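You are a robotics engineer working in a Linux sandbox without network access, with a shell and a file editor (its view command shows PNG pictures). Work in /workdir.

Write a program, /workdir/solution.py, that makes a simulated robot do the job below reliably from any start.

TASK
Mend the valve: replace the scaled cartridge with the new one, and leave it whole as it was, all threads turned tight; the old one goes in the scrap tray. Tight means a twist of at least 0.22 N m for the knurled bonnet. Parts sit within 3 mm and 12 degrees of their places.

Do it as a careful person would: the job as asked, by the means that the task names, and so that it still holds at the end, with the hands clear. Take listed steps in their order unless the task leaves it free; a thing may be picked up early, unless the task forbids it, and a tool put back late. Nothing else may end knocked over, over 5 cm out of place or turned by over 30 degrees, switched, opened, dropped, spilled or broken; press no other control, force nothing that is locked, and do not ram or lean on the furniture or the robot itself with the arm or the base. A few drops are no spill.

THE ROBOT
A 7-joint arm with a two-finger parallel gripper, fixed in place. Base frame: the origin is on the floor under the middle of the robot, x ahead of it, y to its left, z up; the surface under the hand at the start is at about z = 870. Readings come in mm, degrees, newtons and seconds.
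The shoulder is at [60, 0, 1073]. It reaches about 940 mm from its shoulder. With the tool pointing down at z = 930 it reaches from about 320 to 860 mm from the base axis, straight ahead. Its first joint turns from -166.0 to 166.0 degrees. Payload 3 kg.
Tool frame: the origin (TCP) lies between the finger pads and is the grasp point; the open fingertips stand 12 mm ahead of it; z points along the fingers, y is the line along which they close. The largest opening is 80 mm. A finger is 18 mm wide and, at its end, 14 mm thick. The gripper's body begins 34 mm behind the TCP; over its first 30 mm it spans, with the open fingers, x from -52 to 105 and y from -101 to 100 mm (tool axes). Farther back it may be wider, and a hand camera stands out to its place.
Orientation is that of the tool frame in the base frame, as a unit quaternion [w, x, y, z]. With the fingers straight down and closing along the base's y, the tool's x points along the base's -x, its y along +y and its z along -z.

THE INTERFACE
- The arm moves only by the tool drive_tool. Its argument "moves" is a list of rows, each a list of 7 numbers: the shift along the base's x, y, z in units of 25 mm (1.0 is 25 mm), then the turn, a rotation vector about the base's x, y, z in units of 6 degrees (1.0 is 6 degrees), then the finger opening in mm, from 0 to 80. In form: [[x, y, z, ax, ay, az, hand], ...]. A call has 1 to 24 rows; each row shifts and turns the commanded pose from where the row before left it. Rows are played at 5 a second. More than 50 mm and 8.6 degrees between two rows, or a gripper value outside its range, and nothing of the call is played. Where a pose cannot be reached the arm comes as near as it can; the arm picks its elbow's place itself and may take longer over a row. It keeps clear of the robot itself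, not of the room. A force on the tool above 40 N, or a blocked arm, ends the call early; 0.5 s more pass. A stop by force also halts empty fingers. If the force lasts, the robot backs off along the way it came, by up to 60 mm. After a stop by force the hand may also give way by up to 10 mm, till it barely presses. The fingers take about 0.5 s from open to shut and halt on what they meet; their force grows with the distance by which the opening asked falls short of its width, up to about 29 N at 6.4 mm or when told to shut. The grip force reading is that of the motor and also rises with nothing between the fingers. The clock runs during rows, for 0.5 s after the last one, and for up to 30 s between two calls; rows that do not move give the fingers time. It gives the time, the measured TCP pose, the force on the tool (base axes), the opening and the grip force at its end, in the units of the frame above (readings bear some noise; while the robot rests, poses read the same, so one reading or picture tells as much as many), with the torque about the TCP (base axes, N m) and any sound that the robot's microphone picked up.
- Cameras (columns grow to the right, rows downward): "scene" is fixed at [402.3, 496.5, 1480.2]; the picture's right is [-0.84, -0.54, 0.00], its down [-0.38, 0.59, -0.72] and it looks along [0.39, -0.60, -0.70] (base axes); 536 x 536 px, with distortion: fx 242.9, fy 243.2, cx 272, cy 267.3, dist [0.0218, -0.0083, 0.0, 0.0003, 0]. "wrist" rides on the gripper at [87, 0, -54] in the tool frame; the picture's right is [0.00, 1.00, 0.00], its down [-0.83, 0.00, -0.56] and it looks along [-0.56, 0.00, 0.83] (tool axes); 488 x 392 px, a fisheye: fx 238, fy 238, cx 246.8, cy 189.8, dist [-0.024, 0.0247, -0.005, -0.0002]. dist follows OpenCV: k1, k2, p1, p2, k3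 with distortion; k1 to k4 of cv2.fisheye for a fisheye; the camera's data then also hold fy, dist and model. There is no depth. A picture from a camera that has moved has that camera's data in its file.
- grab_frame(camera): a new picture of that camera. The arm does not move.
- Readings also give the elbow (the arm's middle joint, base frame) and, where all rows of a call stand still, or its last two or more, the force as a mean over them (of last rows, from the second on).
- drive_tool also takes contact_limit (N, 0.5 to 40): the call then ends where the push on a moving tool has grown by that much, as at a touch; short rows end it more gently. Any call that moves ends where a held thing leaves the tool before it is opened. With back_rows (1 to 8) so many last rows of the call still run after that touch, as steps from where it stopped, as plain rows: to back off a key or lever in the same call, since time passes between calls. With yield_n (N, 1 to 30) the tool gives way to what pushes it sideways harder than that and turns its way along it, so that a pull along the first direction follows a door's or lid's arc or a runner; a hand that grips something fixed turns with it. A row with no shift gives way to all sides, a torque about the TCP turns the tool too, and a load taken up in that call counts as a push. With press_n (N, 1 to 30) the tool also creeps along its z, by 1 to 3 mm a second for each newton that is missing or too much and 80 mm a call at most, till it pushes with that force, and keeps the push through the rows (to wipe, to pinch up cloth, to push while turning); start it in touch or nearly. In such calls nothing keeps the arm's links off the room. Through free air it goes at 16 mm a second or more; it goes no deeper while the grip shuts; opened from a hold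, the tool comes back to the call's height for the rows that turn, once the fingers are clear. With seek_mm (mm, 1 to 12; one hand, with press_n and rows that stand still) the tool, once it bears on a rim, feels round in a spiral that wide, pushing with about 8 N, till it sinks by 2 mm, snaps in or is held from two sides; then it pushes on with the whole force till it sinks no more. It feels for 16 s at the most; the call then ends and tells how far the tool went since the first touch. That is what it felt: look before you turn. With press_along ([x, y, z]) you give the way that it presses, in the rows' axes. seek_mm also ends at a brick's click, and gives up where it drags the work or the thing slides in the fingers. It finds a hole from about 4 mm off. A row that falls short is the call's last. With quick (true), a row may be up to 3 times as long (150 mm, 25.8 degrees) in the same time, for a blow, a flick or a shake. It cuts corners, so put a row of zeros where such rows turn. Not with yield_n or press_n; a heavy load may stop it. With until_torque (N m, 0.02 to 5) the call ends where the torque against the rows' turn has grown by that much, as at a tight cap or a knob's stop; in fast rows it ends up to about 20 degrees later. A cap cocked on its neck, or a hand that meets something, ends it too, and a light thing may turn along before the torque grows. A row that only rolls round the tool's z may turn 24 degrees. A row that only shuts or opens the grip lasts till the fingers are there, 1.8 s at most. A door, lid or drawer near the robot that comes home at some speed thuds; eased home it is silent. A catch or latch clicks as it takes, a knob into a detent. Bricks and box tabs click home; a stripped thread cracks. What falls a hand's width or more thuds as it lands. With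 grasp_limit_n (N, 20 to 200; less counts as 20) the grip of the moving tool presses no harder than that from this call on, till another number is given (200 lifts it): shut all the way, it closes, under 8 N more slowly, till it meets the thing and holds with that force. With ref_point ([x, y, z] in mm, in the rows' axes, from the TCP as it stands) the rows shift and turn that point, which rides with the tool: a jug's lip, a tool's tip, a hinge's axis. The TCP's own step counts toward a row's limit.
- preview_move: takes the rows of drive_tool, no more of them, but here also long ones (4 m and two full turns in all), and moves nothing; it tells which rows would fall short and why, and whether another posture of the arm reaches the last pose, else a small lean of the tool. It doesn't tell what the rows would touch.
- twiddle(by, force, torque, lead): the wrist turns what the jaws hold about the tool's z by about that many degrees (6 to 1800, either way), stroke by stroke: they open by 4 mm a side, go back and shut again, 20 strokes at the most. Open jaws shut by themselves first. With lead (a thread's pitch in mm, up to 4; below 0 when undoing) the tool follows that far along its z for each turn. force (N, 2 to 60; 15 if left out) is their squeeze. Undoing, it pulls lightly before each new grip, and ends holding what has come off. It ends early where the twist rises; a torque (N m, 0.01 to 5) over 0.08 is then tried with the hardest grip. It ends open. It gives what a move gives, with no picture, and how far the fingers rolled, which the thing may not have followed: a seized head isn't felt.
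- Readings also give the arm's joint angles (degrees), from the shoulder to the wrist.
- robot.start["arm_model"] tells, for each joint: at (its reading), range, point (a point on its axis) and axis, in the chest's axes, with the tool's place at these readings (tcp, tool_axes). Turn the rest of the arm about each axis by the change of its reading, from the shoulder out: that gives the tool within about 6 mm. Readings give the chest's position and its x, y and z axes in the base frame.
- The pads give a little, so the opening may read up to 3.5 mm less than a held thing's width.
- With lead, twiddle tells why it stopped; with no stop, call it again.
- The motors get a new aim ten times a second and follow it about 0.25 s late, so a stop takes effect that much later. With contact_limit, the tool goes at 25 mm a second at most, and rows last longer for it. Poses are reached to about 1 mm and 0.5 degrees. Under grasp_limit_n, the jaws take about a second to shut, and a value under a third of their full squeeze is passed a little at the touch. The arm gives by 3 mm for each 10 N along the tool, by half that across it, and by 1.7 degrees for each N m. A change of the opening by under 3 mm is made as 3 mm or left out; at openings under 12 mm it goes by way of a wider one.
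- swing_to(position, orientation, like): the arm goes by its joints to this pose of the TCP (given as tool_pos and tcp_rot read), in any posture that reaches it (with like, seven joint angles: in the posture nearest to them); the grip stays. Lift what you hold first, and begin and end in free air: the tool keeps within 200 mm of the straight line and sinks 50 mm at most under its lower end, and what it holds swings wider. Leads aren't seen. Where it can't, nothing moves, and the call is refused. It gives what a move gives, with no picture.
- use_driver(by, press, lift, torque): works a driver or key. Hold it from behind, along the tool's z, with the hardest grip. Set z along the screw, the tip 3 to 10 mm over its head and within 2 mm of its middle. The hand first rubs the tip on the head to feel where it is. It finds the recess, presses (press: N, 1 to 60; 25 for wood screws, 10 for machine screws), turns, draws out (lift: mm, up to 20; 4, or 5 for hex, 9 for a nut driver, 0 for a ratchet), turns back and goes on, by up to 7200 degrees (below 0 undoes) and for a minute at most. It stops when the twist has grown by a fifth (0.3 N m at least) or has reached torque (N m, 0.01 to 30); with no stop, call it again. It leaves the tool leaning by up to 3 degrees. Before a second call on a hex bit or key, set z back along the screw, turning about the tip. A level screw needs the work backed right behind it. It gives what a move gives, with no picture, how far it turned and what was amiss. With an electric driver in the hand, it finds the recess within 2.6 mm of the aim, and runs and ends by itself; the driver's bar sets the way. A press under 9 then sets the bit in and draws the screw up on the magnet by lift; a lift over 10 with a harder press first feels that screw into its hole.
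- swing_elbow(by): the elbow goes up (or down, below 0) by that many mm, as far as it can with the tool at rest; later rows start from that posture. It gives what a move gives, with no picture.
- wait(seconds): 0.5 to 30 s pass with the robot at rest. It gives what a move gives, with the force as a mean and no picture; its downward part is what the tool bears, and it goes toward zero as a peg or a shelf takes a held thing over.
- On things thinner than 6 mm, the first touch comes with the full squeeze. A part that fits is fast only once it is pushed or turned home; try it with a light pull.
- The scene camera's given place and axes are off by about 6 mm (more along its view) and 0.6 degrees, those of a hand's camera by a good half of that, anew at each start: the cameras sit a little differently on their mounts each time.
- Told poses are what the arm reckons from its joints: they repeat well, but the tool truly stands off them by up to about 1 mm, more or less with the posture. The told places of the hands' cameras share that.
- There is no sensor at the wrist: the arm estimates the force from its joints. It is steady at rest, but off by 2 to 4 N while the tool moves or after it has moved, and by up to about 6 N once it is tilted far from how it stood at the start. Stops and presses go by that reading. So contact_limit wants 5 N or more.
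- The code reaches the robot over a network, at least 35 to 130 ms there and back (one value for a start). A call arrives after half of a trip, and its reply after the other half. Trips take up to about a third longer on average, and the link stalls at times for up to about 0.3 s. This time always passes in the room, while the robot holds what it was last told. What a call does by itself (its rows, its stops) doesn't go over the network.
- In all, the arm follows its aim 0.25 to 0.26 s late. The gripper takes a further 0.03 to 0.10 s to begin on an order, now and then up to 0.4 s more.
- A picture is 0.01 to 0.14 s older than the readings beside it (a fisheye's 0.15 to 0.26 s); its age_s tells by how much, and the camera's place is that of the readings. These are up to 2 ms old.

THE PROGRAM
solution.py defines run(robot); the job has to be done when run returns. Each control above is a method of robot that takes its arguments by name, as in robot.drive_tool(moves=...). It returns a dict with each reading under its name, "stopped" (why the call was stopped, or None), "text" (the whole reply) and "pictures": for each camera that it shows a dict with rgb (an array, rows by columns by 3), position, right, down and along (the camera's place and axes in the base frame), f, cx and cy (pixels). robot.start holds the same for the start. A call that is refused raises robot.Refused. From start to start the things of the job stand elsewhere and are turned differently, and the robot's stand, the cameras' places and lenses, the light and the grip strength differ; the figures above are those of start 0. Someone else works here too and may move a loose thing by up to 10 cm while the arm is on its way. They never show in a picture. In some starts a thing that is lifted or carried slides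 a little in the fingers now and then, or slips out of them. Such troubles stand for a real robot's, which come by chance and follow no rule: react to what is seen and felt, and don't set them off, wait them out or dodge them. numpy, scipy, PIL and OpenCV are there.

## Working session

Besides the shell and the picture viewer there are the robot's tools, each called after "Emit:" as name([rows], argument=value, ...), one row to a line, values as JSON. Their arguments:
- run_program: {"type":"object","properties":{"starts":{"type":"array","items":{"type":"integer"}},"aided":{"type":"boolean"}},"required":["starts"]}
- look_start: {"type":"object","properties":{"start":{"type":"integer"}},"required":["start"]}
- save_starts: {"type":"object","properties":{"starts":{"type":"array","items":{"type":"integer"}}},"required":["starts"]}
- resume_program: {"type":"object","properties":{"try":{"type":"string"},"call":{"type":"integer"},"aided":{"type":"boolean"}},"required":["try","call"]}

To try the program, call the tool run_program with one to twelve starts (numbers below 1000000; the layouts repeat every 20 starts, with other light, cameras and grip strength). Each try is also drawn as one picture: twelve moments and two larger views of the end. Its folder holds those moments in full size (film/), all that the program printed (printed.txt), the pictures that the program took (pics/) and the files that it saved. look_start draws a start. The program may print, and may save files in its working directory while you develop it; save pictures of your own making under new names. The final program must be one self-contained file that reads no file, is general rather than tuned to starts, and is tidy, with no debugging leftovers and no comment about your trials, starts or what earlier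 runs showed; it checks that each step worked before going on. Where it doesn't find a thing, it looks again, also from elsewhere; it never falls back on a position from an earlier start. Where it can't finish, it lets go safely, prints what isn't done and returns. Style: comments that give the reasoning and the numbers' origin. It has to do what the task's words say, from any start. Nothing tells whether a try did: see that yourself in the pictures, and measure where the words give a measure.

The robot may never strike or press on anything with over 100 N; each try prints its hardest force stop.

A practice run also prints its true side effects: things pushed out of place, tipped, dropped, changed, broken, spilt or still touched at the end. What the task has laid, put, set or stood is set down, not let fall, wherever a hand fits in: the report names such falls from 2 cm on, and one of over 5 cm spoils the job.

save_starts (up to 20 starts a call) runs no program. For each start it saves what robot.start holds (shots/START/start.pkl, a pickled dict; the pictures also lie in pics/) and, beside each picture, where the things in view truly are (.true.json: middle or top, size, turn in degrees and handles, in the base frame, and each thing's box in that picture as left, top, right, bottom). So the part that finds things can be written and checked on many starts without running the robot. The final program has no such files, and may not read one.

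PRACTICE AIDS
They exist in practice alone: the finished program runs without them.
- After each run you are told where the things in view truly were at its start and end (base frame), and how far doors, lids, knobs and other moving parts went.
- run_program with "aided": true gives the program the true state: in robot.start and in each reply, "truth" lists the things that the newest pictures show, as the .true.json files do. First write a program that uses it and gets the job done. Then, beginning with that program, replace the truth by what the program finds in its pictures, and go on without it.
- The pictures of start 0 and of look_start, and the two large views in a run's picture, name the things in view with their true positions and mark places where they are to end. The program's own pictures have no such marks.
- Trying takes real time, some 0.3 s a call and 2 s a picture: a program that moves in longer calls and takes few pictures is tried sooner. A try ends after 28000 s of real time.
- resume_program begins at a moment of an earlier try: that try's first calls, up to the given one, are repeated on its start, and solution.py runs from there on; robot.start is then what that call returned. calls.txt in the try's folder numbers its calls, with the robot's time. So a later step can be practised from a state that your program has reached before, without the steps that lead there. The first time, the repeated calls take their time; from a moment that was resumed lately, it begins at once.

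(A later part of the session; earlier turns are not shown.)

Emit:
run_program(starts=[1,2,3,4,5,6,7,8], aided=true)

```text
start 1: the program ran to its end; ended at 356 s after 74 calls; force stops 2, the hardest at 59 N; side effects: wj cartridge on the floor; picture: runs/012_start1/film.png
truly, at the start (base frame, mm): new cartridge middle [628.0, 366.0, 900.0], turned -61.0 degrees; knurled bonnet middle [605.0, 175.0, 973.0], turned -90.0 degrees; scaled cartridge middle [604.0, 175.0, 972.0], turned -90.0 degrees; tray top [504.0, 424.0, 874.0], turned -82.0 degrees; stone sample middle [520.0, 20.0, 878.0], turned -96.0 degrees; stone sample middle [521.0, -112.0, 878.0], turned -90.0 degrees; shower valve middle [605.0, 175.0, 920.0], turned -90.0 degrees; flood light head middle [758.0, -144.0, 1023.0], turned to 0.0 degrees (shut 0.0, open 60.0)
truly, at the end (base frame, mm): new cartridge middle [-136.0, 398.0, 17.0], turned 144.0 degrees; knurled bonnet middle [642.0, 64.0, 884.0], turned 147.0 degrees; scaled cartridge middle [503.0, 426.0, 904.0], turned -90.0 degrees; tray top [504.0, 424.0, 874.0], turned -82.0 degrees; shower valve middle [601.0, 176.0, 920.0], turned 164.0 degrees; flood light head middle [758.0, -144.0, 1023.0], turned to 0.0 degrees (shut 0.0, open 60.0); stone sample middle [520.0, 10.0, 878.0], turned -100.0 degrees; stone sample middle [521.0, -112.0, 878.0], turned -90.0 degrees; flood light middle [808.0, -186.0, 955.0], turned -130.0 degrees; canvas drop cloth middle [717.0, 395.0, 891.0], its own corners [[694.0, 403.0, 872.0], [772.0, 271.0, 871.0], [711.0, 345.0, 928.0], [612.0, 531.0, 872.0]], 17% lying open; scrap tray middle [504.0, 424.0, 881.0], turned -82.0 degrees; drawer cabinet drawer middle [631.0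, -202.0, 740.0], slid to 0.0 (shut 0.0, open 400.0)
truly, parts that move: flood light head turns from 0 (shut) to 60 (open) degrees: 0 at the start, 0 to 0 on the way, 0 at the end; island cabinet drawer slides from 0 (shut) to 400 (open) mm: 0 at the start, 0 to 0 on the way, 0 at the end; drawer cabinet drawer slides from 0 (shut) to 400 (open) mm: 0 at the start, 0 to 0 on the way, 0 at the end; flood light switch turns from 0 (shut) to 50 (open) degrees: -0 at the start, -0 to -0 on the way, -0 at the end
grip 50.8 24.8
loosened -65.0 -90.0
undo 99.9 -1000.0 None [605.0, 175.0, 920.0] -90.0
undo 168.7 -623.0 None [603.0, 175.0, 920.0] -77.0
undo 238.3 -411.0 None [601.0, 176.0, 920.0] -5.0
undo 276.9 -342.0 it has come off its thread and is still held [601.0, 176.0, 920.0] 164.0
MOVED 284.9 drawer cabinet drawer [631.0, -202.0, 740.0] None -> [631.0, -202.0, 580.0] None None tool [645.5, 55.6, 920.6]
MOVED 286.0 drawer cabinet drawer [631.0, -202.0, 580.0] None -> [631.0, -202.0, 740.0] None None tool [645.1, 55.7, 920.5]
MOVED 286.0 drawer cabinet drawer [631.0, -202.0, 740.0] None -> [631.0, -202.0, 580.0] None None tool [645.1, 55.7, 920.5]
MOVED 286.9 knurled bonnet [645.0, 56.0, 910.0] 147.0 -> [642.0, 64.0, 884.0] 147.0 0 tool [645.0, 55.8, 920.7]
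MOVED 286.9 drawer cabinet drawer [631.0, -202.0, 580.0] None -> [631.0, -202.0, 740.0] None None tool [645.0, 55.8, 920.7]
MOVED 286.9 drawer cabinet drawer [631.0, -202.0, 740.0] None -> [631.0, -202.0, 580.0] None None tool [645.0, 55.8, 920.7]
MOVED 288.1 drawer cabinet drawer [631.0, -202.0, 580.0] None -> [631.0, -202.0, 740.0] None None tool [646.3, 56.3, 1040.8]
pick [(45, -45, np.float64(28.999999999999982), 0), (45, -45, np.float64(118.99999999999999), 90), (45, -135, np.float64(208.99999999999997), 180)]
inserted [610.  233.8 990.4] {'name': 'new cartridge', 'centre': [611.0, 235.0, 966.0], 'size': [35.0, 38.0, 61.0], 'yaw': 94.0, 'tilt': 0, 'foot_top_z': [935.0, 997.0]}
MOVED 340.3 new cartridge [610.0, 235.0, 966.0] 94.0 -> [444.0, 249.0, 889.0] -123.0 86 tool [609.9, 233.0, 1040.5]
MOVED 345.9 new cartridge [434.0, 243.0, 888.0] -104.0 -> [-136.0, 398.0, 17.0] 144.0 90 tool [643.0, 142.5, 1033.2]
LOST knurled bonnet 352.6 [641.9, 65.0, 1031.5] None
  now {'name': 'knurled bonnet', 'centre': [642.0, 64.0, 884.0], 'size': [51.0, 51.0, 28.0], 'yaw': 147.0, 'tilt': 0, 'foot_top_z': [870.0, 898.0]}

start 2: the program ran to its end; ended at 178 s after 45 calls; force stops 0; side effects: none; picture: runs/012_start2/film.png
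truly, at the start (base frame, mm): new cartridge middle [530.0, 326.0, 900.0], turned 5.0 degrees; knurled bonnet middle [605.0, 225.0, 973.0], turned -90.0 degrees; scaled cartridge middle [604.0, 225.0, 972.0], turned -90.0 degrees; tray top [508.0, 466.0, 874.0], turned -84.0 degrees
truly, at the end (base frame, mm): new cartridge middle [530.0, 326.0, 900.0], turned 5.0 degrees; knurled bonnet middle [647.0, 107.0, 884.0], turned -90.0 degrees; scaled cartridge middle [506.0, 465.0, 904.0], turned -90.0 degrees; tray top [508.0, 466.0, 874.0], turned -84.0 degrees; shower valve middle [603.0, 225.0, 920.0], turned -90.0 degrees; scrap tray middle [508.0, 466.0, 881.0], turned -84.0 degrees; canvas drop cloth middle [717.0, 445.0, 891.0], its own corners [[695.0, 453.0, 872.0], [773.0, 321.0, 871.0], [711.0, 394.0, 928.0], [612.0, 581.0, 872.0]], 17% lying open; stone sample middle [520.0, 69.0, 878.0], turned -96.0 degrees; island cabinet drawer middle [631.0, 450.0, 740.0], slid to 0.0 (shut 0.0, open 400.0); shower valve leaflet middle [938.0, 405.0, 1003.0], turned -93.0 degrees; stone sample middle [521.0, -62.0, 878.0], turned -90.0 degrees
truly, parts that move: flood light head turns from 0 (shut) to 60 (open) degrees: 0 at the start, 0 to 0 on the way, 0 at the end; island cabinet drawer slides from 0 (shut) to 400 (open) mm: 0 at the start, 0 to 0 on the way, 0 at the end; drawer cabinet drawer slides from 0 (shut) to 400 (open) mm: 0 at the start, 0 to 0 on the way, 0 at the end
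grip 50.7 37.9
loosened -65.0 -90.0
undo 89.2 -810.0 None [603.0, 225.0, 920.0] -90.0
undo 148.3 -730.0 it has come off its thread and is still held [603.0, 225.0, 920.0] -90.0
MOVED 156.6 drawer cabinet drawer [631.0, -152.0, 740.0] None -> [631.0, -152.0, 580.0] None None tool [647.9, 105.5, 905.2]
MOVED 158.7 drawer cabinet drawer [631.0, -152.0, 580.0] None -> [631.0, -152.0, 740.0] None None tool [648.2, 105.9, 886.2]
MOVED 158.7 drawer cabinet drawer [631.0, -152.0, 740.0] None -> [631.0, -152.0, 580.0] None None tool [648.2, 105.9, 886.2]
MOVED 159.7 drawer cabinet drawer [631.0, -152.0, 580.0] None -> [631.0, -152.0, 740.0] None None tool [647.4, 104.8, 886.1]
MOVED 159.7 drawer cabinet drawer [631.0, -152.0, 740.0] None -> [631.0, -152.0, 580.0] None None tool [647.4, 104.8, 886.1]
MOVED 161.1 drawer cabinet drawer [631.0, -152.0, 580.0] None -> [631.0, -152.0, 740.0] None None tool [647.3, 104.6, 1040.2]
pick [(np.float64(1.9780337278453572), -45, np.float64(95.00000000000001), 0), (np.float64(5.9780337278453715), -45, np.float64(185.00000000000003), 90)]
too tight

start 3: the program ran to its end; ended at 523 s after 86 calls; force stops 0; side effects: none; picture: runs/012_start3/film.png
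truly, at the start (base frame, mm): new cartridge middle [475.0, 367.0, 900.0], turned 118.0 degrees; knurled bonnet middle [605.0, 225.0, 973.0], turned -90.0 degrees; scaled cartridge middle [604.0, 225.0, 972.0], turned -90.0 degrees; tray top [502.0, 505.0, 874.0], turned -84.0 degrees; stone sample middle [520.0, 69.0, 878.0], turned -96.0 degrees; shower valve middle [605.0, 225.0, 920.0], turned -90.0 degrees; stone sample middle [521.0, -62.0, 878.0], turned -90.0 degrees
truly, at the end (base frame, mm): new cartridge middle [630.0, 204.0, 972.0], turned 171.0 degrees; knurled bonnet middle [629.0, 203.0, 973.0], turned -118.0 degrees; scaled cartridge middle [499.0, 503.0, 904.0], turned -90.0 degrees; tray top [502.0, 505.0, 874.0], turned -84.0 degrees; shower valve middle [629.0, 203.0, 920.0], turned 171.0 degrees; stone sample middle [508.0, 41.0, 878.0], turned -101.0 degrees; canvas drop cloth middle [717.0, 445.0, 891.0], its own corners [[695.0, 453.0, 872.0], [773.0, 321.0, 871.0], [711.0, 394.0, 928.0], [612.0, 581.0, 872.0]], 17% lying open; stone sample middle [520.0, -67.0, 878.0], turned -91.0 degrees; scrap tray middle [502.0, 505.0, 881.0], turned -84.0 degrees; flood light head middle [758.0, -95.0, 1023.0], turned to 0.0 degrees (shut 0.0, open 60.0); island cabinet drawer middle [631.0, 450.0, 740.0], slid to 0.0 (shut 0.0, open 400.0); shower valve leaflet middle [927.0, 409.0, 1003.0], turned -88.0 degrees; cup hinge middle [520.0, -39.0, 725.0], turned 13.0 degrees; flood light middle [808.0, -136.0, 955.0], turned -130.0 degrees
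truly, parts that move: flood light head turns from 0 (shut) to 60 (open) degrees: 0 at the start, 0 to 0 on the way, 0 at the end; island cabinet drawer slides from 0 (shut) to 400 (open) mm: 0 at the start, 0 to 0 on the way, 0 at the end; drawer cabinet drawer slides from 0 (shut) to 400 (open) mm: 0 at the start, 0 to 0 on the way, 0 at the end; flood light switch turns from 0 (shut) to 50 (open) degrees: -0 at the start, -0 to -0 on the way, -0 at the end
599.0, 217.0, 920.0] -70.0
undo 299.2 -385.0 None [596.0, 221.0, 920.0] 98.0
MOVED 305.2 drawer cabinet drawer [631.0, -152.0, 740.0] None -> [631.0, -152.0, 580.0] None None tool [641.0, 101.8, 905.1]
MOVED 306.9 drawer cabinet drawer [631.0, -152.0, 580.0] None -> [631.0, -152.0, 740.0] None None tool [641.0, 101.8, 892.8]
MOVED 306.9 drawer cabinet drawer [631.0, -152.0, 740.0] None -> [631.0, -152.0, 580.0] None None tool [641.0, 101.8, 892.8]
MOVED 307.9 drawer cabinet drawer [631.0, -152.0, 580.0] None -> [631.0, -152.0, 740.0] None None tool [640.7, 101.5, 892.8]
MOVED 307.9 drawer cabinet drawer [631.0, -152.0, 740.0] None -> [631.0, -152.0, 580.0] None None tool [640.7, 101.5, 892.8]
MOVED 309.3 drawer cabinet drawer [631.0, -152.0, 580.0] None -> [631.0, -152.0, 740.0] None None tool [640.1, 100.6, 1040.2]
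pick [(45, -45, np.float64(207.99999999999997), 0), (45, -45, np.float64(-61.99999999999997), 90), (45, -135, np.float64(28.00000000000002), 180)]
inserted [596.  221.2 996.9] {'name': 'new cartridge', 'centre': [597.0, 221.0, 972.0], 'size': [35.0, 38.0, 61.0], 'yaw': 98.0, 'tilt': 0, 'foot_top_z': [942.0, 1003.0]}
MOVED 362.6 drawer cabinet drawer [631.0, -152.0, 740.0] None -> [631.0, -152.0, 580.0] None None tool [640.0, 99.6, 888.2]
MOVED 363.8 drawer cabinet drawer [631.0, -152.0, 580.0] None -> [631.0, -152.0, 740.0] None None tool [639.9, 100.1, 888.1]
MOVED 363.8 drawer cabinet drawer [631.0, -152.0, 740.0] None -> [631.0, -152.0, 580.0] None None tool [639.9, 100.1, 888.1]
MOVED 365.2 drawer cabinet drawer [631.0, -152.0, 580.0] None -> [631.0, -152.0, 740.0] None None tool [639.5, 99.8, 1029.3]
bonnet on [596.3 220.9 985.2] {'name': 'knurled bonnet', 'centre': [596.0, 221.0, 981.0], 'size': [51.0, 51.0, 28.0], 'yaw': 179.0, 'tilt': 0, 'foot_top_z': [967.0, 995.0]}
do 433.7 1070.0 None [596.0, 221.0, 975.0] -171.0 [596.0, 221.0, 920.0] 98.0
MOVED 510.3 new cartridge [597.0, 221.0, 972.0] 98.0 -> [629.0, 204.0, 972.0] 171.0 0 tool [598.2, 221.4, 977.5]
MOVED 510.3 knurled bonnet [596.0, 221.0, 975.0] -171.0 -> [629.0, 203.0, 973.0] -118.0 0 tool [598.2, 221.4, 977.5]
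MOVED 510.3 shower valve [596.0, 221.0, 920.0] 98.0 -> [629.0, 203.0, 920.0] 171.0 0 tool [598.2, 221.4, 977.5]
do 510.3 791.0 the grip shut on nothing [629.0, 203.0, 973.0] -118.0 [629.0, 203.0, 920.0] 171.0
    -17.4 -0.19 -118.0 171.0    -20.3 -0.17 -118.0 171.0    -23.4 -0.02 -118.0 171.0    -26.1 0.03 -118.0 171.0    -28.8 0.03 -118.0 171.0    -31.9 -0.06 -118.0 171.0

start 4: the program ran to its end; ended at 174 s after 45 calls; force stops 0; side effects: none; picture: runs/012_start4/film.png
truly, at the start (base frame, mm): new cartridge middle [609.0, 330.0, 900.0], turned -98.0 degrees; knurled bonnet middle [655.0, 225.0, 973.0], turned -90.0 degrees; scaled cartridge middle [654.0, 225.0, 972.0], turned -90.0 degrees; tray top [545.0, 438.0, 874.0], turned -91.0 degrees; shower valve middle [655.0, 225.0, 920.0], turned -90.0 degrees; scrap tray middle [545.0, 438.0, 881.0], turned -91.0 degrees; stone sample middle [570.0, 69.0, 878.0], turned -96.0 degrees
truly, at the end (base frame, mm): new cartridge middle [609.0, 330.0, 900.0], turned -98.0 degrees; knurled bonnet middle [698.0, 107.0, 884.0], turned -89.0 degrees; scaled cartridge middle [544.0, 438.0, 904.0], turned -90.0 degrees; tray top [545.0, 438.0, 874.0], turned -91.0 degrees; shower valve middle [653.0, 226.0, 920.0], turned -90.0 degrees; scrap tray middle [545.0, 438.0, 881.0], turned -91.0 degrees; canvas drop cloth middle [767.0, 445.0, 891.0], its own corners [[745.0, 453.0, 872.0], [823.0, 321.0, 871.0], [761.0, 394.0, 928.0], [662.0, 581.0, 872.0]], 17% lying open; stone sample middle [570.0, 69.0, 878.0], turned -96.0 degrees; island cabinet drawer middle [681.0, 450.0, 740.0], slid to 0.0 (shut 0.0, open 400.0); shower valve leaflet middle [994.0, 432.0, 1003.0], turned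 -92.0 degrees; stone sample middle [571.0, -62.0, 878.0], turned -90.0 degrees
truly, parts that move: flood light head turns from 0 (shut) to 60 (open) degrees: 0 at the start, 0 to 0 on the way, 0 at the end; island cabinet drawer slides from 0 (shut) to 400 (open) mm: 0 at the start, 0 to 0 on the way, 0 at the end; drawer cabinet drawer slides from 0 (shut) to 400 (open) mm: 0 at the start, 0 to 0 on the way, 0 at the end
grip 50.8 24.8
loosened -65.0 -90.0
undo 88.0 -850.0 None [654.0, 226.0, 920.0] -90.0
undo 144.9 -710.0 it has come off its thread and is still held [653.0, 226.0, 920.0] -90.0
MOVED 153.7 drawer cabinet drawer [681.0, -152.0, 740.0] None -> [681.0, -152.0, 580.0] None None tool [699.1, 106.5, 905.3]
MOVED 155.6 drawer cabinet drawer [681.0, -152.0, 580.0] None -> [681.0, -152.0, 740.0] None None tool [698.8, 107.0, 886.8]
MOVED 155.6 drawer cabinet drawer [681.0, -152.0, 740.0] None -> [681.0, -152.0, 580.0] None None tool [698.8, 107.0, 886.8]
MOVED 156.8 drawer cabinet drawer [681.0, -152.0, 580.0] None -> [681.0, -152.0, 740.0] None None tool [698.8, 107.0, 886.8]
MOVED 156.8 drawer cabinet drawer [681.0, -152.0, 740.0] None -> [681.0, -152.0, 580.0] None None tool [698.8, 107.0, 886.8]
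MOVED 158.1 drawer cabinet drawer [681.0, -152.0, 580.0] None -> [681.0, -152.0, 740.0] None None tool [697.4, 105.8, 1040.7]
pick [(np.float64(6.045797524475894), -45, np.float64(-8.0), 0), (np.float64(0.0), -45, np.float64(81.99999999999999), 90), (np.float64(0.0), -135, np.float64(172.0), 180)]
too tight

start 5: the program ran to its end; ended at 322 s after 83 calls; force stops 0; side effects: none; picture: runs/012_start5/film.png
truly, at the start (base frame, mm): new cartridge middle [531.0, 319.0, 900.0], turned -159.0 degrees; knurled bonnet middle [605.0, 225.0, 973.0], turned -90.0 degrees; scaled cartridge middle [604.0, 225.0, 972.0], turned -90.0 degrees; tray top [520.0, 462.0, 874.0], turned -112.0 degrees; scrap tray middle [520.0, 462.0, 881.0], turned -112.0 degrees; shower valve middle [605.0, 225.0, 920.0], turned -90.0 degrees; stone sample middle [520.0, 70.0, 878.0], turned -96.0 degrees
truly, at the end (base frame, mm): new cartridge middle [611.0, 226.0, 987.0], turned 13.0 degrees; knurled bonnet middle [534.0, 384.0, 895.0], turned 45.0 degrees; scaled cartridge middle [516.0, 472.0, 904.0], turned -90.0 degrees; tray top [521.0, 478.0, 874.0], turned -112.0 degrees; shower valve middle [599.0, 218.0, 920.0], turned 91.0 degrees; stone sample middle [520.0, 56.0, 878.0], turned -103.0 degrees; canvas drop cloth middle [717.0, 445.0, 891.0], its own corners [[694.0, 453.0, 872.0], [772.0, 321.0, 871.0], [711.0, 395.0, 929.0], [612.0, 581.0, 872.0]], 17% lying open; scrap tray middle [521.0, 478.0, 881.0], turned -112.0 degrees; stone sample middle [521.0, -62.0, 878.0], turned -90.0 degrees; flood light head middle [758.0, -94.0, 1023.0], turned to 0.0 degrees (shut 0.0, open 60.0); island cabinet drawer middle [631.0, 450.0, 740.0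], slid to 0.0 (shut 0.0, open 400.0); shower valve leaflet middle [934.0, 434.0, 1003.0], turned -83.0 degrees; flood light middle [808.0, -136.0, 955.0], turned -130.0 degrees
truly, parts that move: flood light head turns from 0 (shut) to 60 (open) degrees: 0 at the start, 0 to 0 on the way, 0 at the end; island cabinet drawer slides from 0 (shut) to 400 (open) mm: 0 at the start, 0 to 0 on the way, 0 at the end; drawer cabinet drawer slides from 0 (shut) to 400 (open) mm: 0 at the start, 0 to 0 on the way, 0 at the end
0] None -> [631.0, -152.0, 740.0] None None tool [646.3, 99.3, 889.7]
MOVED 226.5 drawer cabinet drawer [631.0, -152.0, 740.0] None -> [631.0, -152.0, 580.0] None None tool [646.3, 99.3, 889.7]
MOVED 227.9 drawer cabinet drawer [631.0, -152.0, 580.0] None -> [631.0, -152.0, 740.0] None None tool [645.1, 99.2, 1039.9]
pick [(45, -45, np.float64(-16.999999999999993), 90), (np.float64(40.75834405430737), -135, np.float64(73.00000000000006), 180)]
inserted [ 601.6  219.1 1031.7] {'name': 'new cartridge', 'centre': [604.0, 218.0, 1000.0], 'size': [35.0, 38.0, 61.0], 'yaw': 92.0, 'tilt': 2, 'foot_top_z': [969.0, 1031.0]}
MOVED 272.2 new cartridge [604.0, 218.0, 1000.0] 92.0 -> [599.0, 232.0, 991.0] 86.0 33 tool [601.6, 219.1, 1031.7]
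MOVED 279.6 drawer cabinet drawer [631.0, -152.0, 740.0] None -> [631.0, -152.0, 580.0] None None tool [647.2, 98.4, 950.4]
MOVED None drawer cabinet drawer [631.0, -152.0, 580.0] None -> [631.0, -152.0, 740.0] None None tool [647.2, 98.4, 950.4]
MOVED None drawer cabinet drawer [631.0, -152.0, 740.0] None -> [631.0, -152.0, 580.0] None None tool [647.2, 98.4, 950.4]
MOVED 281.2 drawer cabinet drawer [631.0, -152.0, 580.0] None -> [631.0, -152.0, 740.0] None None tool [646.7, 101.1, 888.2]
MOVED 281.2 drawer cabinet drawer [631.0, -152.0, 740.0] None -> [631.0, -152.0, 580.0] None None tool [646.7, 101.1, 888.2]
MOVED 282.3 drawer cabinet drawer [631.0, -152.0, 580.0] None -> [631.0, -152.0, 740.0] None None tool [646.5, 101.0, 888.5]
MOVED 282.3 drawer cabinet drawer [631.0, -152.0, 740.0] None -> [631.0, -152.0, 580.0] None None tool [646.5, 101.0, 888.5]
MOVED 283.8 drawer cabinet drawer [631.0, -152.0, 580.0] None -> [631.0, -152.0, 740.0] None None tool [647.3, 100.8, 1031.0]
bonnet on [ 601.1  221.3 1014.8] {'name': 'knurled bonnet', 'centre': [601.0, 223.0, 1010.0], 'size': [51.0, 51.0, 28.0], 'yaw': 42.0, 'tilt': 12, 'foot_top_z': [989.0, 1031.0]}
MOVED 309.8 new cartridge [599.0, 235.0, 987.0] 77.0 -> [611.0, 227.0, 988.0] 35.0 65 tool [608.0, 224.9, 1020.7]
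MOVED 309.8 knurled bonnet [601.0, 223.0, 1010.0] 42.0 -> [534.0, 384.0, 895.0] 45.0 143 tool [608.0, 224.9, 1020.7]
MOVED 309.8 scrap tray [520.0, 462.0, 881.0] -112.0 -> [521.0, 478.0, 881.0] -112.0 0 tool [608.0, 224.9, 1020.7]
do 309.8 150.0 the grip shut on nothing [534.0, 384.0, 895.0] 45.0 [599.0, 218.0, 920.0] 91.0
    116.8 -0.04 45.0 91.0    113.7 -0.13 45.0 91.0    110.8 -0.08 45.0 91.0    108.0 0.08 45.0 91.0    104.8 -0.01 45.0 91.0    101.7 -0.02 45.0 91.0

start 6: the program ran to its end; ended at 481 s after 84 calls; force stops 0; side effects: none; picture: runs/012_start6/film.png
truly, at the start (base frame, mm): new cartridge middle [687.0, 312.0, 900.0], turned 139.0 degrees; knurled bonnet middle [705.0, 225.0, 973.0], turned -90.0 degrees; scaled cartridge middle [704.0, 225.0, 972.0], turned -90.0 degrees; tray top [621.0, 493.0, 874.0], turned -106.0 degrees; scrap tray middle [621.0, 493.0, 881.0], turned -106.0 degrees; shower valve middle [705.0, 225.0, 920.0], turned -90.0 degrees
truly, at the end (base frame, mm): new cartridge middle [702.0, 226.0, 972.0], turned -69.0 degrees; knurled bonnet middle [703.0, 226.0, 973.0], turned -19.0 degrees; scaled cartridge middle [620.0, 493.0, 904.0], turned -90.0 degrees; tray top [621.0, 493.0, 874.0], turned -106.0 degrees; shower valve middle [703.0, 226.0, 920.0], turned -69.0 degrees; stone sample middle [621.0, 61.0, 878.0], turned -101.0 degrees; canvas drop cloth middle [817.0, 445.0, 891.0], its own corners [[795.0, 453.0, 872.0], [873.0, 321.0, 871.0], [811.0, 394.0, 928.0], [712.0, 581.0, 872.0]], 17% lying open; scrap tray middle [621.0, 493.0, 881.0], turned -106.0 degrees; stone sample middle [621.0, -62.0, 878.0], turned -90.0 degrees; flood light head middle [858.0, -95.0,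 1023.0], turned to 0.0 degrees (shut 0.0, open 60.0); shower valve leaflet middle [1003.0, 420.0, 1003.0], turned -89.0 degrees; island cabinet drawer middle [731.0, 450.0, 740.0], slid to 0.0 (shut 0.0, open 400.0); flood light middle [908.0, -136.0, 955.0], turned -130.0 degrees
truly, parts that move: flood light head turns from 0 (shut) to 60 (open) degrees: 0 at the start, 0 to 0 on the way, 0 at the end; island cabinet drawer slides from 0 (shut) to 400 (open) mm: 0 at the start, 0 to 0 on the way, 0 at the end; drawer cabinet drawer slides from 0 (shut) to 400 (open) mm: 0 at the start, 0 to 0 on the way, 0 at the end

undo 166.8 -900.0 None [704.0, 225.0, 920.0] -90.0
MOVED 238.7 new cartridge [687.0, 312.0, 900.0] 139.0 -> [568.0, 277.0, 900.0] 143.0 0 tool [705.1, 228.4, 989.7]
undo 238.7 -346.0 None [705.0, 229.0, 920.0] 81.0
undo 280.1 -432.0 it has come off its thread and is still held [703.0, 227.0, 920.0] -48.0
MOVED 288.7 drawer cabinet drawer [731.0, -152.0, 740.0] None -> [731.0, -152.0, 580.0] None None tool [747.9, 106.8, 905.1]
MOVED 290.3 drawer cabinet drawer [731.0, -152.0, 580.0] None -> [731.0, -152.0, 740.0] None None tool [747.9, 106.8, 894.9]
MOVED 290.3 drawer cabinet drawer [731.0, -152.0, 740.0] None -> [731.0, -152.0, 580.0] None None tool [747.9, 106.8, 894.9]
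MOVED 291.5 drawer cabinet drawer [731.0, -152.0, 580.0] None -> [731.0, -152.0, 740.0] None None tool [747.9, 106.8, 894.9]
MOVED 291.5 drawer cabinet drawer [731.0, -152.0, 740.0] None -> [731.0, -152.0, 580.0] None None tool [747.9, 106.8, 894.9]
MOVED 293.0 drawer cabinet drawer [731.0, -152.0, 580.0] None -> [731.0, -152.0, 740.0] None None tool [747.8, 106.3, 1040.0]
pick [(45, -45, np.float64(-45.999999999999986), 90), (np.float64(34.08154692611855), -135, np.float64(44.00000000000007), 180)]
inserted [703.4 228.1 997. ] {'name': 'new cartridge', 'centre': [702.0, 227.0, 973.0], 'size': [35.0, 38.0, 61.0], 'yaw': -48.0, 'tilt': 0, 'foot_top_z': [942.0, 1003.0]}
MOVED 334.8 knurled bonnet [748.0, 105.0, 884.0] 15.0 -> [732.0, 43.0, 884.0] 11.0 0 tool [748.4, 107.8, 949.5]
MOVED 336.9 drawer cabinet drawer [731.0, -152.0, 740.0] None -> [731.0, -152.0, 580.0] None None tool [731.1, 38.9, 887.2]
MOVED 338.6 drawer cabinet drawer [731.0, -152.0, 580.0] None -> [731.0, -152.0, 740.0] None None tool [731.1, 38.9, 887.4]
MOVED 338.6 drawer cabinet drawer [731.0, -152.0, 740.0] None -> [731.0, -152.0, 580.0] None None tool [731.1, 38.9, 887.4]
MOVED 340.0 drawer cabinet drawer [731.0, -152.0, 580.0] None -> [731.0, -152.0, 740.0] None None tool [731.2, 38.0, 1029.4]
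bonnet on [703.2 227.8 984.4] {'name': 'knurled bonnet', 'centre': [703.0, 227.0, 981.0], 'size': [51.0, 51.0, 28.0], 'yaw': 11.0, 'tilt': 0, 'foot_top_z': [967.0, 995.0]}
do 408.8 1080.0 None [703.0, 227.0, 975.0] 10.0 [703.0, 227.0, 920.0] -48.0
do 468.9 435.0 it turns too hard, or the strokes slip, at about 0.69 N m [703.0, 226.0, 973.0] -17.0 [703.0, 226.0, 920.0] -69.0
    191.9 0.5 -17.0 -69.0    188.8 0.54 -18.0 -69.0    185.8 0.34 -18.0 -69.0    182.6 0.42 -18.0 -69.0    179.8 0.31 -19.0 -69.0    176.4 0.11 -19.0 -69.0

start 7: the program ran to its end; ended at 303 s after 70 calls; force stops 3, the hardest at 56 N; side effects: none; picture: runs/012_start7/film.png
truly, at the start (base frame, mm): new cartridge middle [501.0, 280.0, 900.0], turned -85.0 degrees; knurled bonnet middle [605.0, 175.0, 973.0], turned -90.0 degrees; scaled cartridge middle [604.0, 175.0, 972.0], turned -90.0 degrees; tray top [496.0, 404.0, 874.0], turned -92.0 degrees; stone sample middle [520.0, 19.0, 878.0], turned -96.0 degrees; stone sample middle [521.0, -112.0, 878.0], turned -90.0 degrees; flood light head middle [758.0, -145.0, 1023.0], turned to 0.0 degrees (shut 0.0, open 60.0); shower valve middle [605.0, 175.0, 920.0], turned -90.0 degrees
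truly, at the end (base frame, mm): new cartridge middle [604.0, 171.0, 972.0], turned -159.0 degrees; knurled bonnet middle [649.0, 35.0, 895.0], turned 180.0 degrees; scaled cartridge middle [494.0, 404.0, 904.0], turned -89.0 degrees; tray top [497.0, 404.0, 874.0], turned -92.0 degrees; flood light head middle [758.0, -145.0, 1023.0], turned to 0.0 degrees (shut 0.0, open 60.0); shower valve middle [604.0, 170.0, 920.0], turned -160.0 degrees; stone sample middle [521.0, 8.0, 878.0], turned -102.0 degrees; stone sample middle [521.0, -112.0, 878.0], turned -90.0 degrees; flood light middle [808.0, -186.0, 955.0], turned -130.0 degrees; canvas drop cloth middle [717.0, 395.0, 891.0], its own corners [[695.0, 403.0, 872.0], [773.0, 271.0, 871.0], [711.0, 344.0, 928.0], [612.0, 531.0, 872.0]], 17% lying open; drawer cabinet drawer middle [631.0, -202.0, 740.0], slid to 0.0 (shut 0.0, open 400.0)
truly, parts that move: flood light head turns from 0 (shut) to 60 (open) degrees: 0 at the start, 0 to 0 on the way, 0 at the end; island cabinet drawer slides from 0 (shut) to 400 (open) mm: 0 at the start, 0 to 0 on the way, 0 at the end; drawer cabinet drawer slides from 0 (shut) to 400 (open) mm: 0 at the start, 0 to 0 on the way, 0 at the end; flood light switch turns from 0 (shut) to 50 (open) degrees: -0 at the start, -0 to -0 on the way, -0 at the end
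90.0
undo 161.3 -900.0 None [605.0, 173.0, 920.0] -90.0
undo 237.5 -294.0 None [602.0, 174.0, 920.0] -163.0
undo 246.2 -180.0 it has come off its thread and is still held [602.0, 174.0, 920.0] -163.0
MOVED 254.8 drawer cabinet drawer [631.0, -202.0, 740.0] None -> [631.0, -202.0, 580.0] None None tool [647.7, 53.7, 920.3]
MOVED 255.8 drawer cabinet drawer [631.0, -202.0, 580.0] None -> [631.0, -202.0, 740.0] None None tool [647.4, 53.5, 920.1]
MOVED 255.8 drawer cabinet drawer [631.0, -202.0, 740.0] None -> [631.0, -202.0, 580.0] None None tool [647.4, 53.5, 920.1]
MOVED 256.7 knurled bonnet [648.0, 43.0, 917.0] -153.0 -> [673.0, 33.0, 896.0] 177.0 94 tool [647.5, 53.7, 920.4]
MOVED 256.7 drawer cabinet drawer [631.0, -202.0, 580.0] None -> [631.0, -202.0, 740.0] None None tool [647.5, 53.7, 920.4]
MOVED 256.7 drawer cabinet drawer [631.0, -202.0, 740.0] None -> [631.0, -202.0, 580.0] None None tool [647.5, 53.7, 920.4]
MOVED 258.0 drawer cabinet drawer [631.0, -202.0, 580.0] None -> [631.0, -202.0, 740.0] None None tool [647.0, 53.7, 1040.7]
pick [(np.float64(42.566345292727966), -45, np.float64(5.0), 0), (np.float64(9.486523757986177), -45, np.float64(95.00000000000001), 90), (np.float64(13.486523757986149), -135, np.float64(185.0), 180)]
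inserted [ 602.6  174.9 1023.4] {'name': 'new cartridge', 'centre': [603.0, 174.0, 999.0], 'size': [35.0, 38.0, 61.0], 'yaw': -162.0, 'tilt': 0, 'foot_top_z': [968.0, 1029.0]}
MOVED 288.2 new cartridge [603.0, 174.0, 999.0] -162.0 -> [603.0, 175.0, 972.0] -162.0 0 tool [602.1, 174.3, 1023.4]
MOVED None drawer cabinet drawer [631.0, -202.0, 740.0] None -> [631.0, -202.0, 580.0] None None tool [647.6, 53.7, 949.5]
MOVED 296.8 drawer cabinet drawer [631.0, -202.0, 580.0] None -> [631.0, -202.0, 740.0] None None tool [665.3, 41.1, 919.2]
MOVED 296.8 drawer cabinet drawer [631.0, -202.0, 740.0] None -> [631.0, -202.0, 580.0] None None tool [665.3, 41.1, 919.2]
MOVED 298.2 drawer cabinet drawer [631.0, -202.0, 580.0] None -> [631.0, -202.0, 740.0] None None tool [668.7, 42.1, 932.8]
MOVED 298.2 drawer cabinet drawer [631.0, -202.0, 740.0] None -> [631.0, -202.0, 580.0] None None tool [668.7, 42.1, 932.8]
MOVED 299.3 drawer cabinet drawer [631.0, -202.0, 580.0] None -> [631.0, -202.0, 740.0] None None tool [667.3, 34.9, 1028.5]
LOST knurled bonnet 299.3 [667.3, 34.9, 1028.5] None
  now {'name': 'knurled bonnet', 'centre': [649.0, 35.0, 895.0], 'size': [51.0, 51.0, 28.0], 'yaw': 180.0, 'tilt': 90, 'foot_top_z': [860.0, 930.0]}

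start 8: the program ran to its end; ended at 358 s after 82 calls; force stops 0; side effects: none; picture: runs/012_start8/film.png
truly, at the start (base frame, mm): new cartridge middle [466.0, 183.0, 900.0], turned -112.0 degrees; knurled bonnet middle [605.0, 75.0, 973.0], turned -90.0 degrees; scaled cartridge middle [604.0, 75.0, 972.0], turned -90.0 degrees; tray top [516.0, 293.0, 874.0], turned -99.0 degrees; stone sample middle [520.0, -80.0, 878.0], turned -96.0 degrees; stone sample middle [521.0, -212.0, 878.0], turned -90.0 degrees; shower valve middle [605.0, 75.0, 920.0], turned -90.0 degrees; flood light head middle [758.0, -244.0, 1023.0], turned to 0.0 degrees (shut 0.0, open 60.0)
truly, at the end (base frame, mm): new cartridge middle [596.0, 78.0, 972.0], turned -79.0 degrees; knurled bonnet middle [598.0, 77.0, 973.0], turned 99.0 degrees; scaled cartridge middle [514.0, 293.0, 904.0], turned -90.0 degrees; tray top [516.0, 293.0, 874.0], turned -99.0 degrees; shower valve middle [598.0, 77.0, 920.0], turned -78.0 degrees; stone sample middle [520.0, -80.0, 878.0], turned -96.0 degrees; scrap tray middle [516.0, 293.0, 881.0], turned -99.0 degrees; canvas drop cloth middle [717.0, 295.0, 891.0], its own corners [[694.0, 303.0, 872.0], [772.0, 171.0, 871.0], [711.0, 245.0, 928.0], [612.0, 431.0, 872.0]], 17% lying open; stone sample middle [521.0, -212.0, 878.0], turned -90.0 degrees; flood light head middle [758.0, -244.0, 1023.0], turned to 0.0 degrees (shut 0.0, open 60.0); island cabinet drawer middle [631.0, 300.0, 740.0], slid to 0.0 (shut 0.0, open 400.0); shower valve leaflet middle [952.0, 252.0, 1003.0], turned -91.0 degrees; flood light middle [808.0, -286.0, 955.0], turned -130.0 degrees
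truly, parts that move: flood light head turns from 0 (shut) to 60 (open) degrees: 0 at the start, 0 to 0 on the way, 0 at the end; island cabinet drawer slides from 0 (shut) to 400 (open) mm: 0 at the start, 0 to 0 on the way, 0 at the end; drawer cabinet drawer slides from 0 (shut) to 400 (open) mm: 0 at the start, 0 to 0 on the way, 0 at the end; flood light switch turns from 0 (shut) to 50 (open) degrees: -0 at the start, -0 to -0 on the way, -0 at the end
grip 50.7 33.0
loosened -65.0 -90.0
undo 98.7 -980.0 None [605.0, 75.0, 920.0] -90.0
undo 171.8 -567.0 it turns too hard, or the strokes slip, at about 0.66 N m [603.0, 76.0, 920.0] -66.0
MOVED 179.4 drawer cabinet drawer [631.0, -302.0, 740.0] None -> [631.0, -302.0, 580.0] None None tool [647.2, -44.1, 905.2]
MOVED 181.4 drawer cabinet drawer [631.0, -302.0, 580.0] None -> [631.0, -302.0, 740.0] None None tool [647.0, -43.7, 888.9]
MOVED 181.4 drawer cabinet drawer [631.0, -302.0, 740.0] None -> [631.0, -302.0, 580.0] None None tool [647.0, -43.7, 888.9]
MOVED 182.4 drawer cabinet drawer [631.0, -302.0, 580.0] None -> [631.0, -302.0, 740.0] None None tool [647.0, -43.7, 888.9]
MOVED 182.4 drawer cabinet drawer [631.0, -302.0, 740.0] None -> [631.0, -302.0, 580.0] None None tool [647.0, -43.7, 888.9]
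MOVED 183.9 drawer cabinet drawer [631.0, -302.0, 580.0] None -> [631.0, -302.0, 740.0] None None tool [648.0, -44.0, 1040.7]
pick [(45, -45, np.float64(-22.0), 0), (45, -45, np.float64(68.0), 90), (45, -135, np.float64(158.0), 180)]
inserted [600.1  76.1 997. ] {'name': 'new cartridge', 'centre': [598.0, 77.0, 973.0], 'size': [35.0, 38.0, 61.0], 'yaw': -67.0, 'tilt': 0, 'foot_top_z': [942.0, 1003.0]}
MOVED 223.7 drawer cabinet drawer [631.0, -302.0, 740.0] None -> [631.0, -302.0, 580.0] None None tool [646.6, -44.8, 888.3]
MOVED 225.4 drawer cabinet drawer [631.0, -302.0, 580.0] None -> [631.0, -302.0, 740.0] None None tool [646.5, -44.8, 888.1]
MOVED 225.4 drawer cabinet drawer [631.0, -302.0, 740.0] None -> [631.0, -302.0, 580.0] None None tool [646.5, -44.8, 888.1]
MOVED 226.9 drawer cabinet drawer [631.0, -302.0, 580.0] None -> [631.0, -302.0, 740.0] None None tool [646.0, -44.5, 1030.0]
bonnet on [599.   77.5 985.2] {'name': 'knurled bonnet', 'centre': [599.0, 77.0, 981.0], 'size': [51.0, 51.0, 28.0], 'yaw': 124.0, 'tilt': 0, 'foot_top_z': [967.0, 995.0]}
do 295.2 1080.0 None [599.0, 77.0, 975.0] 123.0 [599.0, 77.0, 920.0] -67.0
do 345.2 395.0 it turns too hard, or the strokes slip, at about 0.60 N m [598.0, 77.0, 973.0] 102.0 [598.0, 77.0, 920.0] -78.0
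    171.7 0.65 100.0 -78.0    169.0 0.6 99.0 -78.0    165.7 0.58 99.0 -78.0    162.3 0.22 99.0 -78.0    158.9 0.09 99.0 -78.0    156.0 0.32 99.0 -78.0
```

```bash
cd /workdir; for s in 1 3 5 6 7 8; do echo == $s; grep twiddle runs/012_start$s/log.txt | sed 's/{.*}//; s/| grasp_force[^|]*//; s/| moment[^|]*//; s/joint angles: \[.*, \(.*\)\] | fing/j7 \1 | fing/' | cut -c9-260; done; grep -A1 -h "^twiddle" runs/012_start8/log.txt | tail -1; grep "in hand" runs/012_start{1,3,6,8}/log.txt -m1
```

```text
== 1
 t: 99.9 | tool_pos: [604.3, 174.6, 981.8] | tcp_rot: [0.002, 0.953, 0.303, -0.003] | ft_force: [-0.6, -0.1, 0.2] | grip_width: 64.9 | j7 -192.8 | fingers rolled: -1000.0 | strokes: 7
 t: 168.7 | tool_pos: [604.0, 174.7, 986.7] | tcp_rot: [-0.005, -0.484, 0.875, -0.005] | ft_force: [-1.0, -0.9, 0.6] | grip_width: 64.7 | j7 -37.5 | fingers rolled: -623.0 | strokes: 6
 t: 238.3 | tool_pos: [601.9, 176.2, 988.7] | tcp_rot: [-0.003, -0.407, 0.914, 0.002] | ft_force: [-0.4, -0.9, 0.7] | grip_width: 64.3 | j7 -28.5 | fingers rolled: -411.0 | strokes: 8
 t: 276.9 | tool_pos: [601.6, 176.0, 994.6] | tcp_rot: [0.0, 0.971, 0.241, 0.001] | ft_force: [-2.0, -0.8, -0.2] | grip_width: 49.8 | j7 -186.7 | fingers rolled: -342.0 | strokes: 6 | stopped: it has come off its thread and is still held
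== 3
 t: 88.9 | tool_pos: [603.8, 225.0, 979.4] | tcp_rot: [0.006, 0.861, 0.508, 0.002] | ft_force: [2.1, 0.8, 0.3] | grip_width: 64.7 | j7 -208.8 | fingers rolled: -850.0 | strokes: 6
 t: 169.7 | tool_pos: [604.2, 224.7, 985.3] | tcp_rot: [0.003, -0.534, 0.845, -0.001] | ft_force: [0.6, -0.6, -0.1] | grip_width: 64.7 | j7 -39.0 | fingers rolled: -783.0 | strokes: 7
 t: 232.5 | tool_pos: [597.0, 222.2, 987.7] | tcp_rot: [-0.003, 0.875, -0.485, -0.001] | ft_force: [1.3, -1.5, -0.8] | grip_width: 64.7 | j7 -93.7 | fingers rolled: -420.0 | strokes: 8
 t: 299.2 | tool_pos: [596.4, 222.8, 989.4] | tcp_rot: [0.008, -0.672, 0.741, 0.005] | ft_force: [0.6, -0.2, 0.0] | grip_width: 75.6 | j7 -58.2 | fingers rolled: -385.0 | strokes: 8
 t: 433.7 | tool_pos: [596.3, 222.1, 979.7] | tcp_rot: [-0.002, 0.642, 0.767, 0.008] | ft_force: [1.4, -1.3, 0.4] | grip_width: 65.0 | j7 101.9 | fingers rolled: 1070.0 | strokes: 7
 t: 510.3 | tool_pos: [598.2, 221.4, 977.5] | tcp_rot: [0.002, 0.126, 0.992, 0.005] | ft_force: [0.9, -0.4, 0.7] | grip_width: 0.0 | j7 37.8 | fingers rolled: 791.0 | strokes: 8 | stopped: the grip shut on nothing
== 5
 t: 98.6 | tool_pos: [605.9, 223.9, 981.1] | tcp_rot: [0.002, 0.955, 0.297, 0.004] | ft_force: [0.7, 0.9, -1.4] | grip_width: 64.8 | j7 -186.8 | fingers rolled: -1000.0 | strokes: 7
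 t: 166.8 | tool_pos: [605.7, 223.8, 984.9] | tcp_rot: [0.003, -0.483, 0.876, 0.002] | ft_force: [0.9, 1.1, -1.7] | grip_width: 64.9 | j7 -33.2 | fingers rolled: -623.0 | strokes: 6
 t: 217.3 | tool_pos: [601.2, 217.3, 986.8] | tcp_rot: [0.003, -0.352, 0.936, 0.001] | ft_force: [0.9, 1.1, -1.3] | grip_width: 65.0 | j7 -17.5 | fingers rolled: -369.0 | strokes: 6 | stopped: it turns too hard, or the strokes slip, at about 0.52 N m
 t: 309.8 | tool_pos: [608.0, 224.9, 1020.7] | tcp_rot: [0.001, 0.864, -0.504, 0.002] | ft_force: [0.2, 0.1, -2.1] | grip_width: 0.0 | j7 -65.9 | fingers rolled: 150.0 | strokes: 2 | stopped: the grip shut on nothing
== 6
 t: 91.0 | tool_pos: [704.5, 224.7, 980.8] | tcp_rot: [0.005, 0.886, 0.464, 0.003] | ft_force: [0.7, 0.2, -0.5] | grip_width: 65.0 | j7 -203.0 | fingers rolled: -840.0 | strokes: 6
 t: 166.8 | tool_pos: [704.1, 225.3, 988.0] | tcp_rot: [0.005, 0.886, 0.463, 0.003] | ft_force: [0.5, 0.1, 1.2] | grip_width: 64.8 | j7 -202.0 | fingers rolled: -900.0 | strokes: 6
 t: 238.7 | tool_pos: [705.1, 228.4, 989.7] | tcp_rot: [0.006, 0.164, 0.986, 0.002] | ft_force: [0.5, 0.0, 0.5] | grip_width: 64.6 | j7 38.7 | fingers rolled: -346.0 | strokes: 7
 t: 280.1 | tool_pos: [702.3, 225.8, 997.1] | tcp_rot: [-0.001, 0.904, 0.428, 0.005] | ft_force: [1.0, -0.1, -3.2] | grip_width: 49.9 | j7 -198.1 | fingers rolled: -432.0 | strokes: 6 | stopped: it has come off its thread and is still held
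 t: 408.8 | tool_pos: [703.5, 227.8, 980.2] | tcp_rot: [-0.001, 0.714, 0.7, 0.007] | ft_force: [0.8, -1.1, 0.1] | grip_width: 64.0 | j7 106.9 | fingers rolled: 1080.0 | strokes: 7
 t: 468.9 | tool_pos: [703.7, 226.0, 979.5] | tcp_rot: [0.0, 0.993, 0.116, 0.005] | ft_force: [1.0, -1.0, -1.3] | grip_width: 64.2 | j7 -161.9 | fingers rolled: 435.0 | strokes: 7 | stopped: it turns too hard, or the strokes slip, at about 0.69 N m
== 7
 t: 87.0 | tool_pos: [604.8, 174.0, 980.5] | tcp_rot: [0.004, 0.954, 0.298, 0.002] | ft_force: [-0.2, 0.4, -0.5] | grip_width: 64.7 | j7 -192.2 | fingers rolled: -820.0 | strokes: 6
 t: 161.3 | tool_pos: [604.8, 173.5, 984.5] | tcp_rot: [0.003, 0.954, 0.301, 0.001] | ft_force: [-0.3, 0.0, -0.6] | grip_width: 65.0 | j7 -192.9 | fingers rolled: -900.0 | strokes: 6
 t: 237.5 | tool_pos: [607.5, 177.1, 986.6] | tcp_rot: [0.006, -0.267, 0.964, 0.0] | ft_force: [0.6, 0.2, -0.8] | grip_width: 65.0 | j7 -11.5 | fingers rolled: -294.0 | strokes: 8
 t: 246.2 | tool_pos: [595.9, 170.9, 992.3] | tcp_rot: [-0.001, 0.963, 0.269, 0.007] | ft_force: [0.0, 1.0, -2.1] | grip_width: 50.2 | j7 -190.8 | fingers rolled: -180.0 | strokes: 2 | stopped: it has come off its thread and is still held
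== 8
 t: 98.7 | tool_pos: [604.5, 74.8, 980.8] | tcp_rot: [0.004, 0.992, 0.128, 0.005] | ft_force: [1.9, -0.1, -0.2] | grip_width: 64.9 | j7 -184.7 | fingers rolled: -980.0 | strokes: 6
 t: 171.8 | tool_pos: [606.1, 75.8, 986.4] | tcp_rot: [0.009, -0.024, 1.0, -0.001] | ft_force: [1.7, 1.5, -3.3] | grip_width: 64.9 | j7 5.8 | fingers rolled: -567.0 | strokes: 7 | stopped: it turns too hard, or the strokes slip, at about 0.66 N m
 t: 295.2 | tool_pos: [599.3, 76.8, 978.4] | tcp_rot: [-0.006, 0.711, 0.703, 0.0] | ft_force: [1.9, -0.8, 0.5] | grip_width: 63.9 | j7 97.8 | fingers rolled: 1080.0 | strokes: 7
 t: 345.2 | tool_pos: [599.8, 76.9, 978.1] | tcp_rot: [-0.003, 0.998, -0.057, -0.007] | ft_force: [2.3, 1.4, 1.7] | grip_width: 63.6 | j7 -164.7 | fingers rolled: 395.0 | strokes: 6 | stopped: it turns too hard, or the strokes slip, at about 0.60 N m
snap 18 seated
runs/012_start1/log.txt:     in hand [-0.5 -0.2  7.7] -304.0 1
runs/012_start3/log.txt:     in hand [ 2.  -0.4  9. ] 89.0 1
runs/012_start6/log.txt:     in hand [ 1.2  0.2 10.4] -77.0 1
runs/012_start8/log.txt:     in hand [ 2.1 -0.1  5.5] 34.0 0
```

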